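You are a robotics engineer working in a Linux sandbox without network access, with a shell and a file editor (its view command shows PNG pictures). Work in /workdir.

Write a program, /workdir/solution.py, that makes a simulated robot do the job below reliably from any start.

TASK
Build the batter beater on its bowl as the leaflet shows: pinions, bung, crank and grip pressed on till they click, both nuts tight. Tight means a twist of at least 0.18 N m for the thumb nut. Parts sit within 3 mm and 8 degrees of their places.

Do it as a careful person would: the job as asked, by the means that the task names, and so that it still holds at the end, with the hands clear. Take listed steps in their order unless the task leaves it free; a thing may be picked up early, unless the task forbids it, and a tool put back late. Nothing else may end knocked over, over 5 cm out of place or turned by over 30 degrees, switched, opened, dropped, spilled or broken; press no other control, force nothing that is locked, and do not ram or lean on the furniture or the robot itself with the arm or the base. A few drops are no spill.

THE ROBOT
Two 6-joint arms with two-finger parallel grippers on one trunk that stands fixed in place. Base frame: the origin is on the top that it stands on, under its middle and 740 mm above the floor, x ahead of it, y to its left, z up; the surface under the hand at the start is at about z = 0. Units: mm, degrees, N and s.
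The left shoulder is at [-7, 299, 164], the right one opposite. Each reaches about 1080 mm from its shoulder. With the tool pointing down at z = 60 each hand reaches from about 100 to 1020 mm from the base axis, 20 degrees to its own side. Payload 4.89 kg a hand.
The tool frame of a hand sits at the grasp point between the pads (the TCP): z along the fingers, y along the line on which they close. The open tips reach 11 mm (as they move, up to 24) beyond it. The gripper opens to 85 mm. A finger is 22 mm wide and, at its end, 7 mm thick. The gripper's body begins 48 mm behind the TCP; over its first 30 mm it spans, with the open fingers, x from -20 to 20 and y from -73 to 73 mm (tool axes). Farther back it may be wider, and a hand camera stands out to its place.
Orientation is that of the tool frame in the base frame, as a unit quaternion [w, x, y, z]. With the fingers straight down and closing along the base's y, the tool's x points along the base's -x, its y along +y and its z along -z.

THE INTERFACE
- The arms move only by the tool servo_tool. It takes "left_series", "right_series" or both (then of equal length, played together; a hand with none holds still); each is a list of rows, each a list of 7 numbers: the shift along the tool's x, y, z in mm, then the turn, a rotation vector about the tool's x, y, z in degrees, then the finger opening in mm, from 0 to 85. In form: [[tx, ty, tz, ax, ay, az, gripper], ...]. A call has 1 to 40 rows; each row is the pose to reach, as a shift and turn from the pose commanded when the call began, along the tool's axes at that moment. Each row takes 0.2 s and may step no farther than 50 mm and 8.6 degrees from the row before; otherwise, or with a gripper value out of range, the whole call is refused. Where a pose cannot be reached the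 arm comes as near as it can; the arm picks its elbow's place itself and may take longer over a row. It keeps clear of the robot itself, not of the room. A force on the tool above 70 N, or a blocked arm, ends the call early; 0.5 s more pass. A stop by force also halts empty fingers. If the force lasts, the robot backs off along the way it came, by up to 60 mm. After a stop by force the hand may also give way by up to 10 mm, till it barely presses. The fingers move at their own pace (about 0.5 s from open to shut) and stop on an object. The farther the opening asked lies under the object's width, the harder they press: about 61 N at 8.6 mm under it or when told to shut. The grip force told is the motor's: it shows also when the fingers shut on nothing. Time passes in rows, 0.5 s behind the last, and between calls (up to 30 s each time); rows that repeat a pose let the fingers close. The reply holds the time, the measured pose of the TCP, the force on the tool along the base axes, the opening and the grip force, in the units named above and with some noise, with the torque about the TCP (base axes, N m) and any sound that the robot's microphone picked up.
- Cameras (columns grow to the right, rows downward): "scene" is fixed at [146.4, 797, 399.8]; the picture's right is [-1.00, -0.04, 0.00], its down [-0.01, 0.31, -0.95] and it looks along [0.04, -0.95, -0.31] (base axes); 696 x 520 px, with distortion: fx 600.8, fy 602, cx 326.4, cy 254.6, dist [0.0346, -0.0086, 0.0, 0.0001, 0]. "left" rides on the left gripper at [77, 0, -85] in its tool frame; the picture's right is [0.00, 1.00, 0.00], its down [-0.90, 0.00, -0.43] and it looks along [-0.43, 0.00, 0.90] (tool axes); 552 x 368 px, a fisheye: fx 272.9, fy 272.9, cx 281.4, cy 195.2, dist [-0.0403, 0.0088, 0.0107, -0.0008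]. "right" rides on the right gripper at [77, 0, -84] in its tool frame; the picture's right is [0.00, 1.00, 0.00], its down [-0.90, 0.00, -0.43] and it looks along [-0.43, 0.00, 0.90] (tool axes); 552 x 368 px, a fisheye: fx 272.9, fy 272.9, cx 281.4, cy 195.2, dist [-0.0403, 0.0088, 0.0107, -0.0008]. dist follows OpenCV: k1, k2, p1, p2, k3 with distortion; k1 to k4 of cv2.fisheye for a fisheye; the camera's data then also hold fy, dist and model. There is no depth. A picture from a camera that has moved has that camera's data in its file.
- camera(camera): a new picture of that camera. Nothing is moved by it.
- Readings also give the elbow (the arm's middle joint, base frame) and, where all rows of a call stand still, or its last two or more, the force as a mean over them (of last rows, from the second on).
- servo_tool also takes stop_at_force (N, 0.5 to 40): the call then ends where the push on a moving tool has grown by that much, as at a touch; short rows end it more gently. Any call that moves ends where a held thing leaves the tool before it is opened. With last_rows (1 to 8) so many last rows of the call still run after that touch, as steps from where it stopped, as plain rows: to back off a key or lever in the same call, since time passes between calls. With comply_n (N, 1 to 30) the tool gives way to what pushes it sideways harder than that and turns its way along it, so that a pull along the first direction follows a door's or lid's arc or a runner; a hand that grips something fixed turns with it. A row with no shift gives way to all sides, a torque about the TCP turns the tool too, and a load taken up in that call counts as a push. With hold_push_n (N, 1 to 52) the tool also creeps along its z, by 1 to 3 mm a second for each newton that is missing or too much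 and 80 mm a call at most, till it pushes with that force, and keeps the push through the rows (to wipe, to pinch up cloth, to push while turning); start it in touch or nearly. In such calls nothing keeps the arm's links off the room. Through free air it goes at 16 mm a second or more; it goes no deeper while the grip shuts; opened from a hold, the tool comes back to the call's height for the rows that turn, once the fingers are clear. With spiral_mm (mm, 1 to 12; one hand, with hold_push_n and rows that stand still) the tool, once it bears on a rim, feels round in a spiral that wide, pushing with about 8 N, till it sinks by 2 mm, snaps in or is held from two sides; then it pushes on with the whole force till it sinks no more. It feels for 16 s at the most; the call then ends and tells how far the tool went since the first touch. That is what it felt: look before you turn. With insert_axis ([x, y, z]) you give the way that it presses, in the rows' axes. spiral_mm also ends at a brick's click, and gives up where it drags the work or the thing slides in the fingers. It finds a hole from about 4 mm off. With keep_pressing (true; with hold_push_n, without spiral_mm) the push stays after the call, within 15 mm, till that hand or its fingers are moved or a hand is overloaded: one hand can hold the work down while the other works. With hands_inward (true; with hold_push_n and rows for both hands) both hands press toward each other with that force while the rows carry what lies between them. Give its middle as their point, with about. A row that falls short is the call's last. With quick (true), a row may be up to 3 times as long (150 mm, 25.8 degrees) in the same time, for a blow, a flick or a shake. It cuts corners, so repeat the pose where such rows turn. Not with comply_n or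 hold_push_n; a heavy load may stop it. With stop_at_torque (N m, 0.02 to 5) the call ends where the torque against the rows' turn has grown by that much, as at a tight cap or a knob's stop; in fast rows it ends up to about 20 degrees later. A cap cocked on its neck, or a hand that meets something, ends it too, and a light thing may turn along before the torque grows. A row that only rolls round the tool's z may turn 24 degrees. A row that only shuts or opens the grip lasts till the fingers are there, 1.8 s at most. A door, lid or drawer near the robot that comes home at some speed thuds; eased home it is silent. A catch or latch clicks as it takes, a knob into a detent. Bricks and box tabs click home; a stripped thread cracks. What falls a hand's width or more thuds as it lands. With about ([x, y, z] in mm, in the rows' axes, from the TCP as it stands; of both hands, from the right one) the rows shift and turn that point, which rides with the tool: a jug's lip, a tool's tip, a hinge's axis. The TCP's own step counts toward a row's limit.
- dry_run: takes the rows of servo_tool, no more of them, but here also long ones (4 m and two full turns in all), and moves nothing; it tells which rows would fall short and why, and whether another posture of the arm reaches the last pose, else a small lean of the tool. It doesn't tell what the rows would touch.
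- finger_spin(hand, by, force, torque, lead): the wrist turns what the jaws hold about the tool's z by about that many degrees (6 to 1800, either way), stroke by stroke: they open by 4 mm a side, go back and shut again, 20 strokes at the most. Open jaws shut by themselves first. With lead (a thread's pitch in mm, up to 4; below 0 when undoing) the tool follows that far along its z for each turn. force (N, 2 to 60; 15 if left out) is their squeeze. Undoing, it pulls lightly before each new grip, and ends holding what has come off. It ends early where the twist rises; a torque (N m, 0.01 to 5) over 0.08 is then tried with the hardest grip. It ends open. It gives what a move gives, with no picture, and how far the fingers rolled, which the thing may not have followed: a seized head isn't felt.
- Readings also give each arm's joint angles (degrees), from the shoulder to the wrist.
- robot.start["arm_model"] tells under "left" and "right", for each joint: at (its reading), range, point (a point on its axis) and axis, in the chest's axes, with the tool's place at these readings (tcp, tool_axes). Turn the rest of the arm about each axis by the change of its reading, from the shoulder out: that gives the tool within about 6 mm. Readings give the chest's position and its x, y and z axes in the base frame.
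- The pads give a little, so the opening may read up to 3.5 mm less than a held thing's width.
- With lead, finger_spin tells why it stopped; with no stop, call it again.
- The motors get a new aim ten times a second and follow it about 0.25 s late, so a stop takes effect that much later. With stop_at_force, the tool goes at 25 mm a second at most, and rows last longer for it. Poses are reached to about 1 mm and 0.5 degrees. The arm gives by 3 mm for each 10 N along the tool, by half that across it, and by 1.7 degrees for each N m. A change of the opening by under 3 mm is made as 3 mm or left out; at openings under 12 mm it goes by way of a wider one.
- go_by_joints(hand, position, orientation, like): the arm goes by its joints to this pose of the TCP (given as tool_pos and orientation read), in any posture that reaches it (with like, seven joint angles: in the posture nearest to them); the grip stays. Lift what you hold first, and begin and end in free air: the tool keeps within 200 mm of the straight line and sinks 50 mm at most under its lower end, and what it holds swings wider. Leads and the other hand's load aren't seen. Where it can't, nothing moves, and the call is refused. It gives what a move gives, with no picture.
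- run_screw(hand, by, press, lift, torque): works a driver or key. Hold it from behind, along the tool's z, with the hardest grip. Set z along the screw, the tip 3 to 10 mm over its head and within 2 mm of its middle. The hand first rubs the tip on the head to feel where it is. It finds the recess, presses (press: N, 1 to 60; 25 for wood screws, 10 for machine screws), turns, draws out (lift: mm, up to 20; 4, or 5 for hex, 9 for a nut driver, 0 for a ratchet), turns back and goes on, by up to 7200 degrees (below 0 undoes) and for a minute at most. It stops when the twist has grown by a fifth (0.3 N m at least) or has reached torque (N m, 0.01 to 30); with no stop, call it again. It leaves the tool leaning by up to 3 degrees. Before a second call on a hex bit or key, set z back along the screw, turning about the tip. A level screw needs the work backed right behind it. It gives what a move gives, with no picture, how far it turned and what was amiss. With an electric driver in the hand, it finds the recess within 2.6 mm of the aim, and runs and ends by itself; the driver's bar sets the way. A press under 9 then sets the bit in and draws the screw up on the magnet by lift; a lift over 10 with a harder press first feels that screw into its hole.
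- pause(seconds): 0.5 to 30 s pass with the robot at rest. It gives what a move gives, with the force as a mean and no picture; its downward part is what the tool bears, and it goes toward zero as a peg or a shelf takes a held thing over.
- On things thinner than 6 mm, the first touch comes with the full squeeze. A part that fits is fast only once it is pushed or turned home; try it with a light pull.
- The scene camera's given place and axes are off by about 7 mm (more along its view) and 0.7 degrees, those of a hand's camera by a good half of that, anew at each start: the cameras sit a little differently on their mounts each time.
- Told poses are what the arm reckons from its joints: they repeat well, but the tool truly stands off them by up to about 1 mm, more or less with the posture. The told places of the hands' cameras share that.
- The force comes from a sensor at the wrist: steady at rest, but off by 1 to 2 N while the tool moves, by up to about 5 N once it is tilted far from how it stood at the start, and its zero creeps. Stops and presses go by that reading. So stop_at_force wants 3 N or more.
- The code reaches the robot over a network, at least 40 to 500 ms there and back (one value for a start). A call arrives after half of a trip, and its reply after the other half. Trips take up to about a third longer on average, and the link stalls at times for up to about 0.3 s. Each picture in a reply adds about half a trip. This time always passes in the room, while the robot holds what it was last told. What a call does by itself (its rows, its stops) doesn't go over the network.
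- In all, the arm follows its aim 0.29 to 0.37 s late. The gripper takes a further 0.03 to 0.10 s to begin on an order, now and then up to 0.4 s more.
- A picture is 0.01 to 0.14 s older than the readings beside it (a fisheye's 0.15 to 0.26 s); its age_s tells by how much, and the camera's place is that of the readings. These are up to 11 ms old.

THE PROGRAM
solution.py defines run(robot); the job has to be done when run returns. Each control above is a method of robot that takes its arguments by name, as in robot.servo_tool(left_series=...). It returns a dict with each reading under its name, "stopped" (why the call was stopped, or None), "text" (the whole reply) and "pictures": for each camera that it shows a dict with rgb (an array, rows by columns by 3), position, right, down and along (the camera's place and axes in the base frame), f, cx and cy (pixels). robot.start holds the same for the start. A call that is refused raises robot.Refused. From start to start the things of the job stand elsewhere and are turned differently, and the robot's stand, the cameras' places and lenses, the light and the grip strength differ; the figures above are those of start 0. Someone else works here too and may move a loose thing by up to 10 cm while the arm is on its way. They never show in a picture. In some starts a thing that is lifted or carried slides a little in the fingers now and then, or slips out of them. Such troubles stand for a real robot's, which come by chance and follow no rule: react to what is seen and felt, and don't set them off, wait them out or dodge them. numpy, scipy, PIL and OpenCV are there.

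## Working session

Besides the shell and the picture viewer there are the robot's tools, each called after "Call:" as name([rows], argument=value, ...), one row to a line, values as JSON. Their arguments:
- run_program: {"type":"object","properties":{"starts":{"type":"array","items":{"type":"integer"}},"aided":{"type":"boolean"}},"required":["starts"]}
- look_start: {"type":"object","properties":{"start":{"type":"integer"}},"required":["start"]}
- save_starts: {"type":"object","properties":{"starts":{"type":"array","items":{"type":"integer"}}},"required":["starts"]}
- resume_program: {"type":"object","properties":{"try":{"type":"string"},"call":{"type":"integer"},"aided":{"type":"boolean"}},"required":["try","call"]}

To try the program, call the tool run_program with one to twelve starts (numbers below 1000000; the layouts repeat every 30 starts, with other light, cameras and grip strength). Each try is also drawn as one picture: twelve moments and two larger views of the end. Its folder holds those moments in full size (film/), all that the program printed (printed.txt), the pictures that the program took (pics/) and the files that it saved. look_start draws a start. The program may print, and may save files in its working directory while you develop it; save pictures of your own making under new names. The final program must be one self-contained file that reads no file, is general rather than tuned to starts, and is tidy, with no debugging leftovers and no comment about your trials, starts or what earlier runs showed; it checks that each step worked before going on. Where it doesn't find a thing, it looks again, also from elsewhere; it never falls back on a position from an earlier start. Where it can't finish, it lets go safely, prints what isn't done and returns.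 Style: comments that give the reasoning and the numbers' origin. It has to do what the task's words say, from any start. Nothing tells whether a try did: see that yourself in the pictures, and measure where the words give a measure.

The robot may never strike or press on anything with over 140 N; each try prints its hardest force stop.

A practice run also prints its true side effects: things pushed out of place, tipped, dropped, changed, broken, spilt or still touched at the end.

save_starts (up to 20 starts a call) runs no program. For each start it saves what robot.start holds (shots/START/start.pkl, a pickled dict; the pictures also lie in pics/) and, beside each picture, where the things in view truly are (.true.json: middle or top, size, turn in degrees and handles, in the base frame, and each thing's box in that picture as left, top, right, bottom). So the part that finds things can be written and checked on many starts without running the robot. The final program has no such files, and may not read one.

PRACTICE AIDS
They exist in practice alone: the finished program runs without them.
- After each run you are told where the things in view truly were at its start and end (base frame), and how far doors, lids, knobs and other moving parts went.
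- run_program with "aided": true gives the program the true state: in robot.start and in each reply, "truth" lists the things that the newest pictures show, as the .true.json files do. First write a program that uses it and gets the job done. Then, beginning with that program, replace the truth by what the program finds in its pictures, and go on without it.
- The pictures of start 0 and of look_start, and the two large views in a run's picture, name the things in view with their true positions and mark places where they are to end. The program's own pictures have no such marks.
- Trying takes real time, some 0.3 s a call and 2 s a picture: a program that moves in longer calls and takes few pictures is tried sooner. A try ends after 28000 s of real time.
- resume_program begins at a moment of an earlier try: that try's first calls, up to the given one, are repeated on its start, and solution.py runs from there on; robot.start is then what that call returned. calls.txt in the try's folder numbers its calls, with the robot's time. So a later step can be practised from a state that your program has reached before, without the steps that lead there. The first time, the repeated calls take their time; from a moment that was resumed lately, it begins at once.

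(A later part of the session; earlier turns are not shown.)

```bash
cd /workdir && cat sol/shapes.py; cat mk.sh; cat dev/sum.py
```

```text
# ---------------------------------------------------------------- shapes of the parts

def circle(x, y, r):
    """Points and directions round a circle, about 1.5 mm apart."""
    a = np.linspace(0, 2 * np.pi, int(np.clip(4 * r, 16, 120)), endpoint=False)
    return np.stack([x + r * np.cos(a), y + r * np.sin(a)], 1), np.stack([-np.sin(a), np.cos(a)], 1)


def strokes(pairs, spacing=1.5):
    """Points and directions along straight lines, given by their ends."""
    points, directions = [], []
    for a, b in np.asarray(pairs, float):
        length = np.linalg.norm(b - a)
        count = max(1, round(length / spacing))
        points += [a + (b - a) * (i + 0.5) / count for i in range(count)]
        directions += [(b - a) / length] * count
    return np.array(points), np.array(directions)


def oblong(half_length, r):
    """The lines round a bar along x with half-round ends."""
    ends = [circle(x, 0, r) for x in (half_length, -half_length)]
    ends = [tuple(part[np.abs(points[:, 0]) > half_length] for part in (points, along)) for points, along in ends]
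    return ends + [strokes([[(-half_length, y), (half_length, y)] for y in (r, -r)])]


def teeth(count, first, root, tip, root_width, tip_width):
    """Outline of a gear whose teeth taper straight from root to tip; one points at the angle `first`."""
    corners = np.array([[root, -root_width / 2], [tip, -tip_width / 2], [tip, tip_width / 2], [root, root_width / 2]])
    ring = np.vstack([corners @ rigid(yaw=first + 360 * i / count)[:2, :2].T for i in range(count)])
    return strokes(list(zip(ring, np.roll(ring, -1, 0))))


def cage(first):
    """A whisk's six wires, the first of them at this angle round the z axis."""
    profile = [(5.5, 66), (13.7, 53), (20.3, 43), (22.5, 34), (20.4, 26), (12.3, 19.3), (4, 18.2)]  # radius, height
    wires = [[(*(r * heading(angle)), z) for r, z in profile] for angle in range(first, 360, 60)]
    return strokes([pair for wire in wires for pair in zip(wire, wire[1:])], 4)


WIRE = 0.8  # radius of the whisks' wires


@dataclass(eq=False)
class Shape:
    """A rigid thing in its own frame: upright drums and bores (x, y, radius, bottom, top), and other level edges."""
    name: str
    drums: list
    bores: list = field(default_factory=list)
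    lines: list = field(default_factory=list)  # ((points, directions), height)
    cores: list = field(default_factory=list)  # drums that fill the other outlines: they hide, but show no edge
    period: float = 0.0  # degrees after which it looks the same again; 0 if it is round
    faces: tuple = ()  # heights of the level edges by which it is searched for; its top, if none are given
    colour: tuple = ((-180, 180), (0, 1), (0, 1))  # ranges of hue (degrees), saturation and brightness
    least: float = 0.5  # likeness from which it counts as seen
    falls: tuple = ()  # how else it can lie, as tilts about its y axis
    wires: tuple = (np.zeros((0, 3)),) * 2  # points and directions along wires
    lying: dict = field(default_factory=dict)  # for such a tilt, the shape to look for, if that is another

    def __post_init__(self):
        rims = [(circle(x, y, r), z) for x, y, r, *ends in self.drums + self.bores for z in ends] + self.lines
        self.points = np.vstack([np.c_[p, np.full(len(p), z)] for (p, _), z in rims])
        self.directions = np.vstack([np.c_[d, np.zeros(len(d))] for (_, d), _ in rims])
        self.solids = np.array(self.drums + self.cores, float)
        self.bottom, self.top = self.solids[:, 3].min(), max(self.solids[:, 4].max(), self.points[:, 2].max())
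        self.radius = float(np.hypot(self.points[:, 0], self.points[:, 1]).max())
        self.faces = self.faces or (self.top,)
        self.tall = self.top > 40

    def lowest(self, pose):
        """The height of its lowest point in this pose."""
        return apply(pose, [*self.points, *self.wires[0], (0, 0, self.bottom)])[:, 2].min()

    def stance(self, tilt):
        """Its pose on the ground at z = 0, tipped by so much."""
        return rigid(z=-self.lowest(tipped(tilt))) @ tipped(tilt)

    def centred(self, pose):
        """The pose, shifted level till the shape's middle is on the z axis."""
        return rigid(*-self.middle(pose)[:2]) @ pose

    def middle(self, pose):
        return apply(pose, (self.points.min(0) + self.points.max(0)) / 2)

    def edges(self, eye):
        """Points and directions of the edges that show from `eye`, with the flanks of the drums."""
        middles, along = self.wires
        aside = np.cross(along, eye - middles)
        aside *= WIRE / np.linalg.norm(aside, axis=1, keepdims=True)
        points, directions = [self.points, middles + aside, middles - aside], [self.directions, along, along]
        for x, y, r, low, high in self.drums:
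            away = math.hypot(eye[0] - x, eye[1] - y)
            heights = np.arange(low + 1.5, high - 1, 2.0)
            if away > 2 * r and len(heights):
                toward, aside = math.atan2(eye[1] - y, eye[0] - x), math.acos(r / away)
                for a in (toward - aside, toward + aside):
                    points.append([(x + r * math.cos(a), y + r * math.sin(a), z) for z in heights])
                    directions.append([(0, 0, 1)] * len(heights))
        points, directions = np.vstack(points), np.vstack(directions)
        shown = ~self.hides(points, eye, -0.15)
        return points[shown], directions[shown]

    def hides(self, points, eye, margin):
        """Which of the points lie behind this shape, grown by margin, for the eye (all in its frame)."""
        start, axes = points[:, :2] @ [1, 1j], self.solids[:, :2] @ [1, 1j]
        level, rise = complex(*eye[:2]) - start + 1e-9, eye[2] - points[:, 2] + 1e-9
        along = (axes - start[:, None]) / level[:, None]  # real part: where on its way to the eye a ray passes an axis
        ray, solid = np.nonzero(np.abs(along.imag) < (self.solids[:, 2] + margin) / np.abs(level)[:, None])
        _, _, radius, low, high = self.solids[solid].T
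        first, last = np.sort(np.clip((np.stack([low + 0.02, high - 0.02]) - points[ray, 2]) / rise[ray], 0, 1), 0)
        passes = along[ray, solid]
        hit = (last > first) & (np.abs((np.clip(passes.real, first, last) - passes) * level[ray]) < radius + margin)
        ray, low, high = ray[hit], low[hit], high[hit]
        ends, blocked = start[ray] + np.stack([first[hit], last[hit]]) * level[ray], np.ones(len(ray), bool)
        for x, y, r, bottom, top in self.bores:
            blocked &= (high <= bottom) | (low >= top) | (np.abs(ends - complex(x, y)).max(0) >= r - margin)
        return np.bincount(ray[blocked], minlength=len(points)) > 0


def round_part(name, steps, bore=None, **more):
    """A turned part from its (radius, bottom, top) steps."""
    bores = [(0, 0, bore, min(s[1] for s in steps), max(s[2] for s in steps))] if bore else []
    return Shape(name, [(0, 0, *step) for step in steps], bores, **more)


def joined(base, parts):
    """One shape from base and the (shape, pose) parts on it. Teeth only hide, since a gear may have turned."""
    drums, bores, lines, cores = list(base.drums), list(base.bores), list(base.lines), list(base.cores)
    for shape, pose in parts:
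        for own, new in ((shape.drums, drums), (shape.bores, bores), (shape.cores, cores)):
            new += [(*apply(pose, [x, y, 0])[:2], r, low + pose[2, 3], high + pose[2, 3]) for x, y, r, low, high in own]
        if shape in (GEAR, PINION):
            cores.append((*pose[:2, 3], np.abs(shape.points[:, :2]).max(), pose[2, 3], pose[2, 3] + shape.faces[0]))
        else:
            turn = pose[:2, :2].T
            lines += [((points @ turn + pose[:2, 3], directions @ turn), z + pose[2, 3])
                      for (points, directions), z in shape.lines]
    return replace(base, drums=drums, bores=bores, lines=lines, cores=cores)


# Wide enough for a colour cast, the hand's shadow and some glare; they only tell apart parts of like outline.
TEAL, YELLOW = ((140, 215), (0.15, 1), (0, 1)), ((32, 70), (0.3, 1), (0, 1))
RED, ORANGE, BROWN = ((-30, 12), (0.2, 1), (0, 1)), ((12, 34), (0.45, 1), (0, 1)), ((12, 36), (0.25, 1), (0, 1))
METAL, BLACK = ((-180, 180), (0, 0.4), (0.2, 1)), ((-180, 180), (0, 0.45), (0, 0.65))

SOCKETS = [(0, 34), (0, -34)]  # the whisks' axes, in the bowl and the deck
STUDS = [(46, 0), (-46, 0)]  # the deck's threaded studs
FILLER = (-40, -33)  # the deck's hole for the bung
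CRANK_PIN = (0, -48.3)  # the crank's pin for the grip
BOARD = 10.0  # top of the two boards that the kit lies on

# Sizes in mm, measured on the parts. Each frame is turned as the leaflet's view from above shows the part; its
# origin is under the part's axis, but the deck's is on its top face.
BOWL = Shape('bowl', [(x, y, 7.5, 6, 20) for x, y in SOCKETS], [(x, y, 3.3, 6, 20) for x, y in SOCKETS],
             lines=[(circle(0, 0, 70.5), 88), (circle(0, 0, 67.6), 88)], cores=[(0, 0, 1, 0, 6)],
             period=180, faces=(88,))
WHISK = round_part('whisk', [(6.4, 66, 80), (3.9, 80, 97.5), (2.9, 97.5, 107.8)], lines=[(circle(0, 0, 4.3), 19)],
                   cores=[(0, 0, 2.5, 0, 18)], faces=(19, 66, 80, 97.5, 107.8), colour=BLACK, least=0.4,
                   falls=(105, 107))
# A fallen whisk rests on two of its wires or on one, so it is known where they all are; its foot shows, too.
WHISK.lying = {tilt: replace(WHISK, drums=WHISK.drums + [(0, 0, 2.9, 0, 16.5)], wires=cage(first))
               for tilt, first in ((105, 30), (107, 0))}
# In the deck's frame, and only its top face, since its flanks mirror.
WHISK_TIP = Shape('whisk tip', [], lines=[(circle(0, 0, 2.6), 18.8)], cores=[(0, 0, 2.6, 17.8, 18.8)])
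DECK = Shape('deck', [(0, 0, 73, -5.3, 0), (0, 0, 6, 0, 21)] + [(x, y, 3, 0, 43) for x, y in STUDS],
             lines=[(circle(x, y, 8), 0) for x, y in SOCKETS] + [(circle(*FILLER, 9), 0)],
             cores=[(0, 0, 1, -13.3, -5.3)], period=360, faces=(0,), colour=TEAL)
BUSH = round_part('bush', [(7, 0, 5.7), (9.8, 5.7, 14.1)], 4.8, colour=YELLOW, falls=(90, 180))
BUNG = round_part('bung', [(8.3, 0, 7.6), (12, 7.6, 16.5)], lines=[(circle(0, 0, 10.45), 18.3)],
                  cores=[(0, 0, 10.45, 16.5, 18.3)], colour=ORANGE, falls=(90, 180))
WASHER = round_part('washer', [(10.8, 0, 9.2)], 6.7, colour=METAL, falls=(90,))
GEAR = Shape('drive gear', [(0, 0, 10, 10, 16.5), (0, 0, 6, 16.5, 43), (0, 0, 4.75, 43, 56)],
             lines=[(teeth(18, 90, 18.8, 24, 4.2, 1.6), 10)], cores=[(0, 0, 21, 0, 10)], period=20, faces=(10,),
             colour=METAL, least=0.33, falls=(113,))
# Seen edge on, the outline of its teeth would match any straight line.
GEAR.lying = {113: replace(GEAR, lines=[], bores=[(0, 0, 6.3, 0, 9)], cores=[(0, 0, 22, 0, 10)])}
PINION = Shape('pinion', [], [(0, 0, 3.25, 0, 10.2)], lines=[(teeth(10, 0, 9.25, 13.6, 2.1, 1), 10.2)],
               cores=[(0, 0, 11, 0, 10.2)], period=36, colour=YELLOW, least=0.3)
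POST = round_part('post', [(7.9, 0, 27.3)], 3.6, colour=BLACK, falls=(90,))
BRIDGE = Shape('bridge', [], [(x, y, 3.3, 0, 9) for x, y in STUDS] + [(0, 0, 6.2, 0, 9)],
               lines=[(line, z) for z in (0, 9) for line in oblong(46, 13)],
               cores=[(x, 0, 13, 0, 9) for x in np.linspace(-46, 46, 24)], period=180, colour=TEAL)
NUT = round_part('thumb nut', [(8, 0, 5), (12.65, 5, 14)], 3.3, colour=RED, falls=(90, 180))
CRANK = Shape('crank', [(0, 0, 9.8, 0, 14), (*CRANK_PIN, 9, 0, 9), (*CRANK_PIN, 2.8, 9, 23.8)], [(0, 0, 4.8, 0, 14)],
              lines=[(strokes([[(x, -9), (x, -41)] for x in (6.75, -6.75)]), z) for z in (2, 9)],
              cores=[(0, y, 6.75, 2, 9) for y in np.linspace(-14, -42, 10)], period=360, faces=(9, 14), colour=BLACK,
              falls=(90, -90))
GRIP = Shape('grip', [(0, 0, 9.7, 0, 15.4)], lines=[(circle(0, 0, r), z) for r, z in ((11.6, 29), (7, 33.3))],
             cores=[(0, 0, *step) for step in ((9.5, 15.4, 19), (10.2, 19, 23), (11.2, 23, 29), (7, 29, 33.3))],
             faces=(0, 29), colour=BROWN, least=0.4, falls=(86,))
#!/bin/sh
cd /workdir; cat sol/head.py sol/motion.py sol/shapes.py sol/vision.py sol/task.py dev/log.py $1 > solution.py; python -m py_compile solution.py && python -m pyflakes solution.py 2>/dev/null; true
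"""short digest of runs: python sum.py 26"""
import sys, glob, re, numpy as np
for d in sorted(glob.glob(f'/workdir/runs/{int(sys.argv[1]):03d}_start*')):
    if len(sys.argv) > 2 and d.split('start')[1] not in sys.argv[2:]: continue
    out = []; cur = None; grip = 0
    for ln in open(d + '/log.txt'):
        if ln.startswith('===='):
            cur = dict(name=ln[5:].split(' (')[0].split()[-1], pecks=0, z=[], ev=[], strokes=0, mz=0); out.append(cur)
        elif cur is None: continue
        elif ln.startswith('  lined'): cur['pecks'] += 1
        elif ln.startswith('* held'): cur['z'].append(eval(ln[7:ln.index(']') + 1]))
        elif ln.startswith('PRINT') and 'built' not in ln: cur['ev'].append('!' + ln[6:].strip().replace('Trying again: ', '')[:60])
        elif ln.startswith('Traceback'): cur['ev'].append('!CRASH')
        elif ln.startswith('* work False'): cur['ev'].append('lost')
        elif ln.startswith('* grasp') and abs(float(ln[9:].split(']')[0].strip('[] \n').split()[1])) > 1: cur['ev'].append('p')
        elif ln.startswith('  l ') or ln.startswith('  r '):
            m = re.search(r"gap \S+ (\S+)", ln); grip = max(grip, float(m[1]) if m[1] != 'None' else 0)
            if 'snap' in ln:
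                m = re.search(r"hold_push_n': (\d+)", ln); cur['ev'].append('snap' + (m[1] if m else '0'))
            elif 'heard' in ln: cur['ev'].append(re.search(r"'heard': '([^']*)", ln)[1])
            if 'stop_at_torque' in ln: cur['strokes'] += 1
            if cur['name'] == 'nut': cur['mz'] = max(cur['mz'], float(re.search(r'Mz (\S+)', ln)[1]))
            if 'out of' in ln or 'short' in ln: cur['ev'].append('SHORT')
    def f(c):
        s = f"{c['name']}:{c['pecks']}"
        if c['z']:
            z = np.array(c['z'])[:, :3]; dz = z[-1] - z[0]
            if np.abs(dz).max() > 1.8 or abs(z[-1][0]) > 2.5: s += f' slid{dz[[0, 2]].round().tolist()}x{z[-1][0]:.0f}'
        if c['strokes']: s += f" {c['strokes']}x{c['mz']}"
        return ' '.join([s] + c['ev'])
    print(d.split('/')[-1], f'grip {grip:.0f}', '|', ' | '.join(map(f, out)))
```

```bash
cd /workdir && cat sol/vision.py
```

```text
# ---------------------------------------------------------------- seeing

FINGER_TIP = 24.0  # how far the tips reach beyond the TCP when they are no more than 25 mm apart


def faint(colours):
    """Slope (levels per pixel) under which an edge counts for little: that of the boards' grain, 4 % of the light."""
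    return 0.04 * (colours.mean(-1) + 30)


def tip_reach(gap):
    """The tips draw back on an arc as they open, to 11 mm at 85 mm."""
    return float(np.interp(gap, [25, 38, 45, 60, 85], [FINGER_TIP, 22.2, 21.2, 18.5, 11]))


class View:
    """A picture of a hand's fisheye camera. `mount` is shared by all its pictures: true pose = told pose @ mount."""

    def __init__(self, picture, mount, tool, gap):
        self.picture, self.mount, self.tool, self.gap = picture, mount, tool, gap
        self.rgb = cv2.GaussianBlur(picture['rgb'].astype(np.float32), (0, 0), 0.6)
        u, _, v = np.linalg.svd(np.stack([picture[axis] for axis in ('right', 'down', 'along')], 1))
        self.told = np.eye(4)
        self.told[:3, :3], self.told[:3, 3] = u @ v, picture['position']

    @property
    def frame(self):
        return self.told @ self.mount

    def project(self, points, frame=None):
        """Pixels of points in the base frame, by the model of cv2.fisheye."""
        frame = self.frame if frame is None else frame
        x, y, z = np.moveaxis((points - frame[:3, 3]) @ frame[:3, :3], -1, 0)
        off_axis = np.hypot(x, y)
        angle = np.arctan2(off_axis, z)
        scale = angle * np.polyval([*self.picture['dist'][::-1], 1], angle ** 2) / np.maximum(off_axis, 1e-9)
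        return np.stack([self.picture['cx'] + self.picture['f'] * x * scale,
                         self.picture['cy'] + self.picture['fy'] * y * scale], -1)

    def sample(self, pixels):
        """Colours at an array of rows by columns by (u, v)."""
        return cv2.remap(self.rgb, pixels.astype(np.float32), None, cv2.INTER_CUBIC, borderMode=cv2.BORDER_REPLICATE)

    def shows(self, points):
        """Which points are inside the picture's bright circle and not behind the gripper."""
        u, v = np.moveaxis(self.project(points), -1, 0)
        rows, columns = self.rgb.shape[:2]
        shown = (u > 4) & (u < columns - 5) & (v > 4) & (v < rows - 5)
        shown &= np.hypot(u - self.picture['cx'], v - self.picture['cy']) < 0.97 * self.picture['f']
        back = np.linalg.inv(self.tool)
        eye, local = apply(back, self.frame[:3, 3]), apply(back, points)
        for x in (11.5, 0, -11.5):  # front, middle and back of the 22 mm wide fingers
            at = eye + (local - eye) * np.clip((eye[0] - x) / np.maximum(eye[0] - local[..., :1], 1e-6), 0, 1)
            behind_tip = tip_reach(self.gap) + 1 - at[..., 2]
            outward = np.abs(at[..., 1]) - self.gap / 2
            thick = np.interp(behind_tip, [0, 20, 21, 37, 38], [9, 9, 16, 16, 70])  # finger, knuckle, linkage
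            finger, body = (outward > -1) & (outward < thick), at[..., 2] < -40
            shown &= ~((at[..., 0] < 11.6) & (behind_tip > 0) & (finger | body))
        return shown

    def edges(self, shape, pose, others=()):
        """The shape's edges in this picture: points in its frame, their pixels and unit normals there."""
        eye = self.frame[:3, 3]
        local, directions = shape.edges(apply(np.linalg.inv(pose), eye))
        points = apply(pose, local)
        shown = self.shows(points)
        for other, place in others:
            back = np.linalg.inv(place)
            shown &= ~other.hides(apply(back, points), apply(back, eye), 0.5)
        pixels = self.project(points[shown])
        along = self.project(apply(pose, local[shown] + directions[shown])) - pixels
        along /= np.linalg.norm(along, axis=1, keepdims=True) + 1e-9
        return local[shown], pixels, along[:, ::-1] * [1, -1]

    def nearest_edges(self, pixels, normals, reach):
        """How far along each normal the best colour edge within reach (pixels) lies, and a weight for it."""
        steps = np.arange(-reach - 1, reach + 1.01, 0.5)
        line = pixels[:, None] + steps[:, None] * normals[:, None]
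        aside = (normals[:, ::-1] * [1, -1])[:, None]
        profile = sum(self.sample(line + k * aside) for k in (-0.8, 0, 0.8)) / 3
        slope, steps = np.linalg.norm(profile[:, 2:] - profile[:, :-2], axis=2), steps[1:-1]
        before, middle, after = slope[:, :-2], slope[:, 1:-1], slope[:, 2:]
        merit = ((middle >= before) & (middle >= after)) * np.sqrt(middle) * np.exp(-(steps[1:-1] / reach) ** 2)
        best = np.arange(len(pixels)), merit.argmax(1)
        between = 0.5 * (before[best] - after[best]) / np.minimum(before[best] - 2 * middle[best] + after[best], -1e-6)
        weight = (merit[best] > 0) * middle[best] ** 2 / (middle[best] ** 2 + (1.5 * faint(profile.mean(1))) ** 2)
        return steps[1:-1][best[1]] + 0.5 * np.clip(between, -1, 1), weight

    def agreement(self, pixels, normals):
        """Per edge point: near 1 where the picture has an edge that runs the same way, about 0 by chance."""
        aside = normals[:, ::-1] * [1, -1]
        cross = pixels[:, None] + 0.5 * np.stack([normals, -normals, aside, -aside], 1)
        a, b, c, d = np.moveaxis(self.sample(cross), 1, 0)
        across, along = ((a - b) ** 2).sum(1), ((c - d) ** 2).sum(1)
        return (across - along) / (across + along + faint((a + b) / 2) ** 2)


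def likeness(shape, pose, views, others=()):
    """Mean agreement of the shape's edges with the pictures; a handful of points alone can't make it high."""
    total, count = 0.0, 10
    for view in views:
        _, pixels, normals = view.edges(shape, pose, others)
        if len(pixels):
            total, count = total + view.agreement(pixels, normals).sum(), count + len(pixels)
    return total / count


def likeliest(shape, poses, views, others=()):
    return max(poses, key=lambda pose: likeness(shape, pose, views, others))


def least_likeness(shape, pose, views, others=()):
    """The likeness of those edges that run the way in which it is least. A board's side matches only one way."""
    ways = np.array([heading(angle) for angle in range(0, 180, 15)])
    total, count = 0.0, 10
    for view in views:
        _, pixels, normals = view.edges(shape, pose, others)
        if len(pixels):
            weights = (normals @ ways.T) ** 4
            total, count = total + view.agreement(pixels, normals) @ weights, count + weights.sum(0)
    return np.min(total / count)


def fit(shape, pose, views, slack, reach=2.5, others=(), about=None, mount_slack=(0,) * 6):
    """The pose at which the shape's edges lie best on those in the pictures.

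    slack is the error to expect in the given pose (mm along the axes of the frame `about`, by default its own, then
    degrees about them; 0 holds a value), reach the error in pixels. With mount_slack, the error to expect in the
    camera's told place, its mount is fitted too, and changed in place.
    """
    about = pose if about is None else about
    within = np.linalg.inv(about) @ pose
    prior = np.array([*slack, *mount_slack], float)
    free = np.flatnonzero(prior)
    values = np.r_[np.zeros(6), untwist(views[0].mount)]
    for window in [w for w in (12, 8, 5, 3.5) if w <= reach] + [min(reach, 2.5), 1.5, 1.5, 1.0]:
        found = []
        for view in views:
            local, pixels, normals = view.edges(shape, about @ twist(values[:6]) @ within, others)
            if len(pixels):
                offsets, weights = view.nearest_edges(pixels, normals, window)
                found.append((view, local, pixels + offsets[:, None] * normals, normals, weights))
        if not found:
            break

        def misses(v):
            place, mount = about @ twist(v[:6]) @ within, twist(v[6:])
            return np.concatenate([((view.project(apply(place, local), view.told @ mount) - seen) * normals).sum(1)
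                                   for view, local, seen, normals, _ in found])

        miss = misses(values)
        slopes = np.stack([(misses(values + 0.01 * np.eye(12)[i]) - miss) / 0.01 for i in free], 1)
        strength, step = np.concatenate([item[4] for item in found]), np.zeros(len(free))
        for _ in range(5):
            # Cauchy weights shut out edges of other things; a pixel's error is taken as 0.5, as neighbours err alike.
            weight = strength / (1 + ((miss + slopes @ step) / (0.3 * window)) ** 2) / 0.5 ** 2
            step = -np.linalg.solve(slopes.T @ (weight[:, None] * slopes) + np.diag(prior[free] ** -2),
                                    slopes.T @ (weight * miss) + values[free] / prior[free] ** 2)
        values[free] += step
        if any(mount_slack):
            views[0].mount[:] = twist(values[6:])
    return about @ twist(values[:6]) @ within


def level_edges(views, z, xs, ys):
    """The edges of the level plane at z as complex numbers of twice their angle, so that dark on light and light
    on dark add up. Only what truly lies at this height falls on the same place in pictures from different sides."""
    plane = np.stack([*np.meshgrid(xs, ys), np.full((len(ys), len(xs)), z)], -1)
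    total, count = 0, 0
    for view in views:
        flat, shown = view.sample(view.project(plane)), view.shows(plane)
        dy, dx = np.gradient(flat, axis=(0, 1))
        xx, yy, xy = (dx * dx).sum(2), (dy * dy).sum(2), (dx * dy).sum(2)
        total, count = total + shown * (xx - yy + 2j * xy) / (xx + yy + faint(flat) ** 2), count + shown
    return (total / np.maximum(count, 1)).astype(np.complex64)


def turns(shape):
    """Yaws through the shape's period, so close that its farthest point moves by 3 mm (172 = 3 mm x 180 / pi)."""
    return np.linspace(0, shape.period, max(1, round(shape.period * shape.radius / 172)), endpoint=False)


def stencil(cells, directions, size):
    """Spectrum of a pattern of edges, whose places and directions are complex numbers."""
    pattern = np.zeros(size, np.complex64)
    np.add.at(pattern, (np.rint(cells.imag).astype(int), np.rint(cells.real).astype(int)), (1j * directions) ** 2)
    return fft.fft2(pattern).conj()


def best_matches(spectrum_at, yaws, area, pad, count):
    """(match, x, y, yaw) at the peaks within the area (x0, x1, y0, y1). spectrum_at(xs, ys, size) gives a function
    of the yaw, which gives the spectrum of the match on that grid."""
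    xs, ys = (np.arange(math.floor(low) - pad, high + pad) for low, high in (area[:2], area[2:]))
    size = [fft.next_fast_len(len(v)) for v in (ys, xs)]
    spectrum, best, best_yaw = spectrum_at(xs, ys, size), np.full(size, -np.inf), np.zeros(size)
    for yaw in yaws:
        match = fft.ifft2(spectrum(yaw)).real
        best_yaw[match > best] = yaw
        best = np.maximum(best, match)
    best, peaks = best[pad:len(ys) - pad, pad:len(xs) - pad].copy(), []
    for _ in range(count):
        row, column = np.unravel_index(best.argmax(), best.shape)
        if best[row, column] > 0:
            peaks.append((best[row, column], xs[pad + column], ys[pad + row], best_yaw[pad + row, pad + column]))
        cv2.circle(best, (int(column), int(row)), 3, 0.0, -1)
    return peaks


def candidates(shape, views, z, area, count):
    """Upright poses at height z where the edges of the shape's faces match best."""
    points, directions = shape.points[:, :2] @ [1, 1j], shape.directions[:, :2] @ [1, 1j]

    def spectrum_at(xs, ys, size):
        faces = [(shape.points[:, 2] == face, fft.fft2(level_edges(views, z + face, xs, ys), size))
                 for face in shape.faces]
        return lambda yaw: sum(seen * stencil(*complex(*heading(yaw)) * np.array([points[on], directions[on]]), size)
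                               for on, seen in faces)

    peaks = best_matches(spectrum_at, turns(shape), area, math.ceil(shape.radius) + 2, count)
    return [rigid(x, y, z, yaw) for _, x, y, yaw in peaks]


def cast(eye, points, z):
    """Where the points fall on the level plane at z, seen from the eye; as complex numbers."""
    return (eye + (points - eye) * (z - eye[2]) / (points[:, 2:] - eye[2]))[:, :2] @ [1, 1j]


def fallen_candidates(shape, view, stance, area, count):
    """Where the shape's outline in this stance, turned any way, matches best. The outline changes with the side that
    it is seen from, so the area is searched in tiles of 60 mm."""
    middle = apply(stance, shape.points).mean(0)
    stance, eye, peaks = rigid(*-middle[:2]) @ stance, view.frame[:3, 3], []
    span = np.linalg.norm(apply(stance, shape.points) - [0, 0, middle[2]], axis=1).max()
    yaws = np.linspace(0, 360, 1 if tilt_of(stance) == 180 else max(18, round(1.5 * span)), endpoint=False)
    for x, y in itertools.product(np.arange(area[0] + 30, area[1] + 29, 60), np.arange(area[2] + 30, area[3] + 29, 60)):
        def outline(yaw, size):
            pose = rigid(x, y, 0, yaw) @ stance
            local, directions = shape.edges(apply(np.linalg.inv(pose), eye))
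            cells, ahead = (cast(eye, apply(pose, points), middle[2]) for points in (local, local + directions))
            return stencil(cells - complex(x, y), ahead - cells, size) / (np.abs(ahead - cells) ** 2).sum()

        def spectrum_at(xs, ys, size):
            seen = fft.fft2(level_edges([view], middle[2], xs, ys), size)
            return lambda yaw: seen * outline(yaw, size)

        peaks += best_matches(spectrum_at, yaws, around(rigid(x, y), 30), math.ceil(1.5 * span) + 2, 3)
    return [rigid(x, y, 0, yaw) @ stance for _, x, y, yaw in sorted(peaks, reverse=True)[:count]]


def has_colour(shape, pose, views):
    """Whether the shape's broad faces have its colour in one of the pictures (in another they may glare)."""
    broad = shape.solids[shape.solids[:, 2] > 0.7 * shape.solids[:, 2].max()]
    points = apply(pose, [(x + 0.75 * r * c, y + 0.75 * r * s, top) for x, y, r, _, top in broad
                          for c, s in map(heading, range(0, 360, 30))])
    (hue_low, hue_high), *ranges = shape.colour
    for view in views:
        colours = view.sample(view.project(points)[None])[0][view.shows(points)]
        if len(colours):
            hue, *rest = cv2.cvtColor(np.clip(np.median(colours, 0)[None, None] / 255, 0, 1), cv2.COLOR_RGB2HSV)[0, 0]
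            if (hue - hue_low) % 360 <= hue_high - hue_low and all(a <= v <= b for v, (a, b) in zip(rest, ranges)):
                return True
    return False


def distinct(shape, views, poses, others, least):
    """(likeness, pose) of the poses that are like enough and of the right colour; the best first, each place once."""
    found = sorted(((likeness(shape, pose, views, others), pose) for pose in poses), key=lambda item: -item[0])
    found = [(score, pose) for score, pose in found if score > least and has_colour(shape, pose, views)]
    return [(score, pose) for i, (score, pose) in enumerate(found)
            if all(overlap(shape, pose, shape, better) < 0 for _, better in found[:i])]


def find(shape, views, heights, area, others=(), count=8, least=None):
    """Wherever the shape is seen upright with its bottom at one of the heights."""
    poses = []
    for z in heights:
        for pose in candidates(shape, views, z - shape.bottom, area, count):
            if shape.period and shape.radius > 70:  # a rim alone doesn't tell the turn
                pose = likeliest(shape, (pose @ rigid(yaw=yaw) for yaw in turns(shape)), views, others)
            poses.append(fit(shape, pose, views, (1.5, 1.5, 0, 0, 0, 3 * bool(shape.period)), 3.5, others))
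    return distinct(shape, views, poses, others, least or shape.least)


def fit_fallen(shape, pose, views, reach=3.5, others=()):
    """Fit a part that keeps its stance on the ground."""
    return fit(shape, pose, views, (2, 2, 0, 0, 0, 6), reach, others, about=rigid(*shape.middle(pose)))


def fit_propped(shape, pose, views, others=()):
    """A fallen whisk is so long that one end often lies on a board and the other beside it, at a slope of its own."""
    tip = pose @ rigid(z=shape.top)
    starts = [tip @ tipped(more) @ rigid(z=-shape.top) for more in (-8, -4, 0, 4, 8)]
    poses = [fit(shape, p, views, (2, 2, 3, 0, 2, 5), 3.5, others, tip @ tipped(-tilt_of(pose))) for p in starts]
    return likeliest(shape, poses, views, others)


def find_fallen(shape, views, heights, area, others=(), count=16):
    """Wherever the shape is seen on its side or its head, on one of the heights."""
    found = []
    for tilt in shape.falls:
        model = shape.lying.get(tilt, shape)
        poses = [fit_fallen(model, pose, views, 3.5, others) for z, view in itertools.product(heights, views)
                 for pose in fallen_candidates(model, view, rigid(z=z) @ shape.stance(tilt), area, count)]
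        if shape is WHISK:
            roughly = distinct(model, views, poses, others, 0.18)[:4]
            poses = [fit_propped(model, pose, views, others) for _, pose in roughly]
        poses = [pose for pose in poses if least_likeness(model, pose, views, others) > 0.15]
        # Rims that are seen edge on show poorly, so the likeness is lower than that of a standing part.
        found += distinct(model, views, poses, others, 0.3)
    return sorted(found, key=lambda item: -item[0])


def overlap(shape, pose, other, place):
    """Above zero if two parts are too near for both to be there. Side by side, their drums' axes are 14 mm apart."""
    own, others = (apply(p, np.c_[s.solids[:, :2], s.solids[:, 3:].mean(1)])[:, :2]
                   for s, p in ((shape, pose), (other, place)))
    return 12 - np.linalg.norm(own[:, None] - others, axis=2).min()


def around(pose, reach):
    """The square area that reaches so far to each side of the pose."""
    x, y = pose[:2, 3]
    return x - reach, x + reach, y - reach, y + reach
```

```bash
cd /workdir && cat sol/head.py sol/motion.py sol/shapes.py sol/vision.py sol/task.py > solution.py && python -m py_compile solution.py && (python -m pyflakes solution.py; grep -n -i "truth\|open(\|imwrite\|debug\|trial\|pickle" solution.py; wc -l solution.py; awk 'length>120' solution.py | wc -l); cp solution.py bak/solution_final_a.py
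```

```text
1555 solution.py
0
python3.13: No module named pyflakes
```

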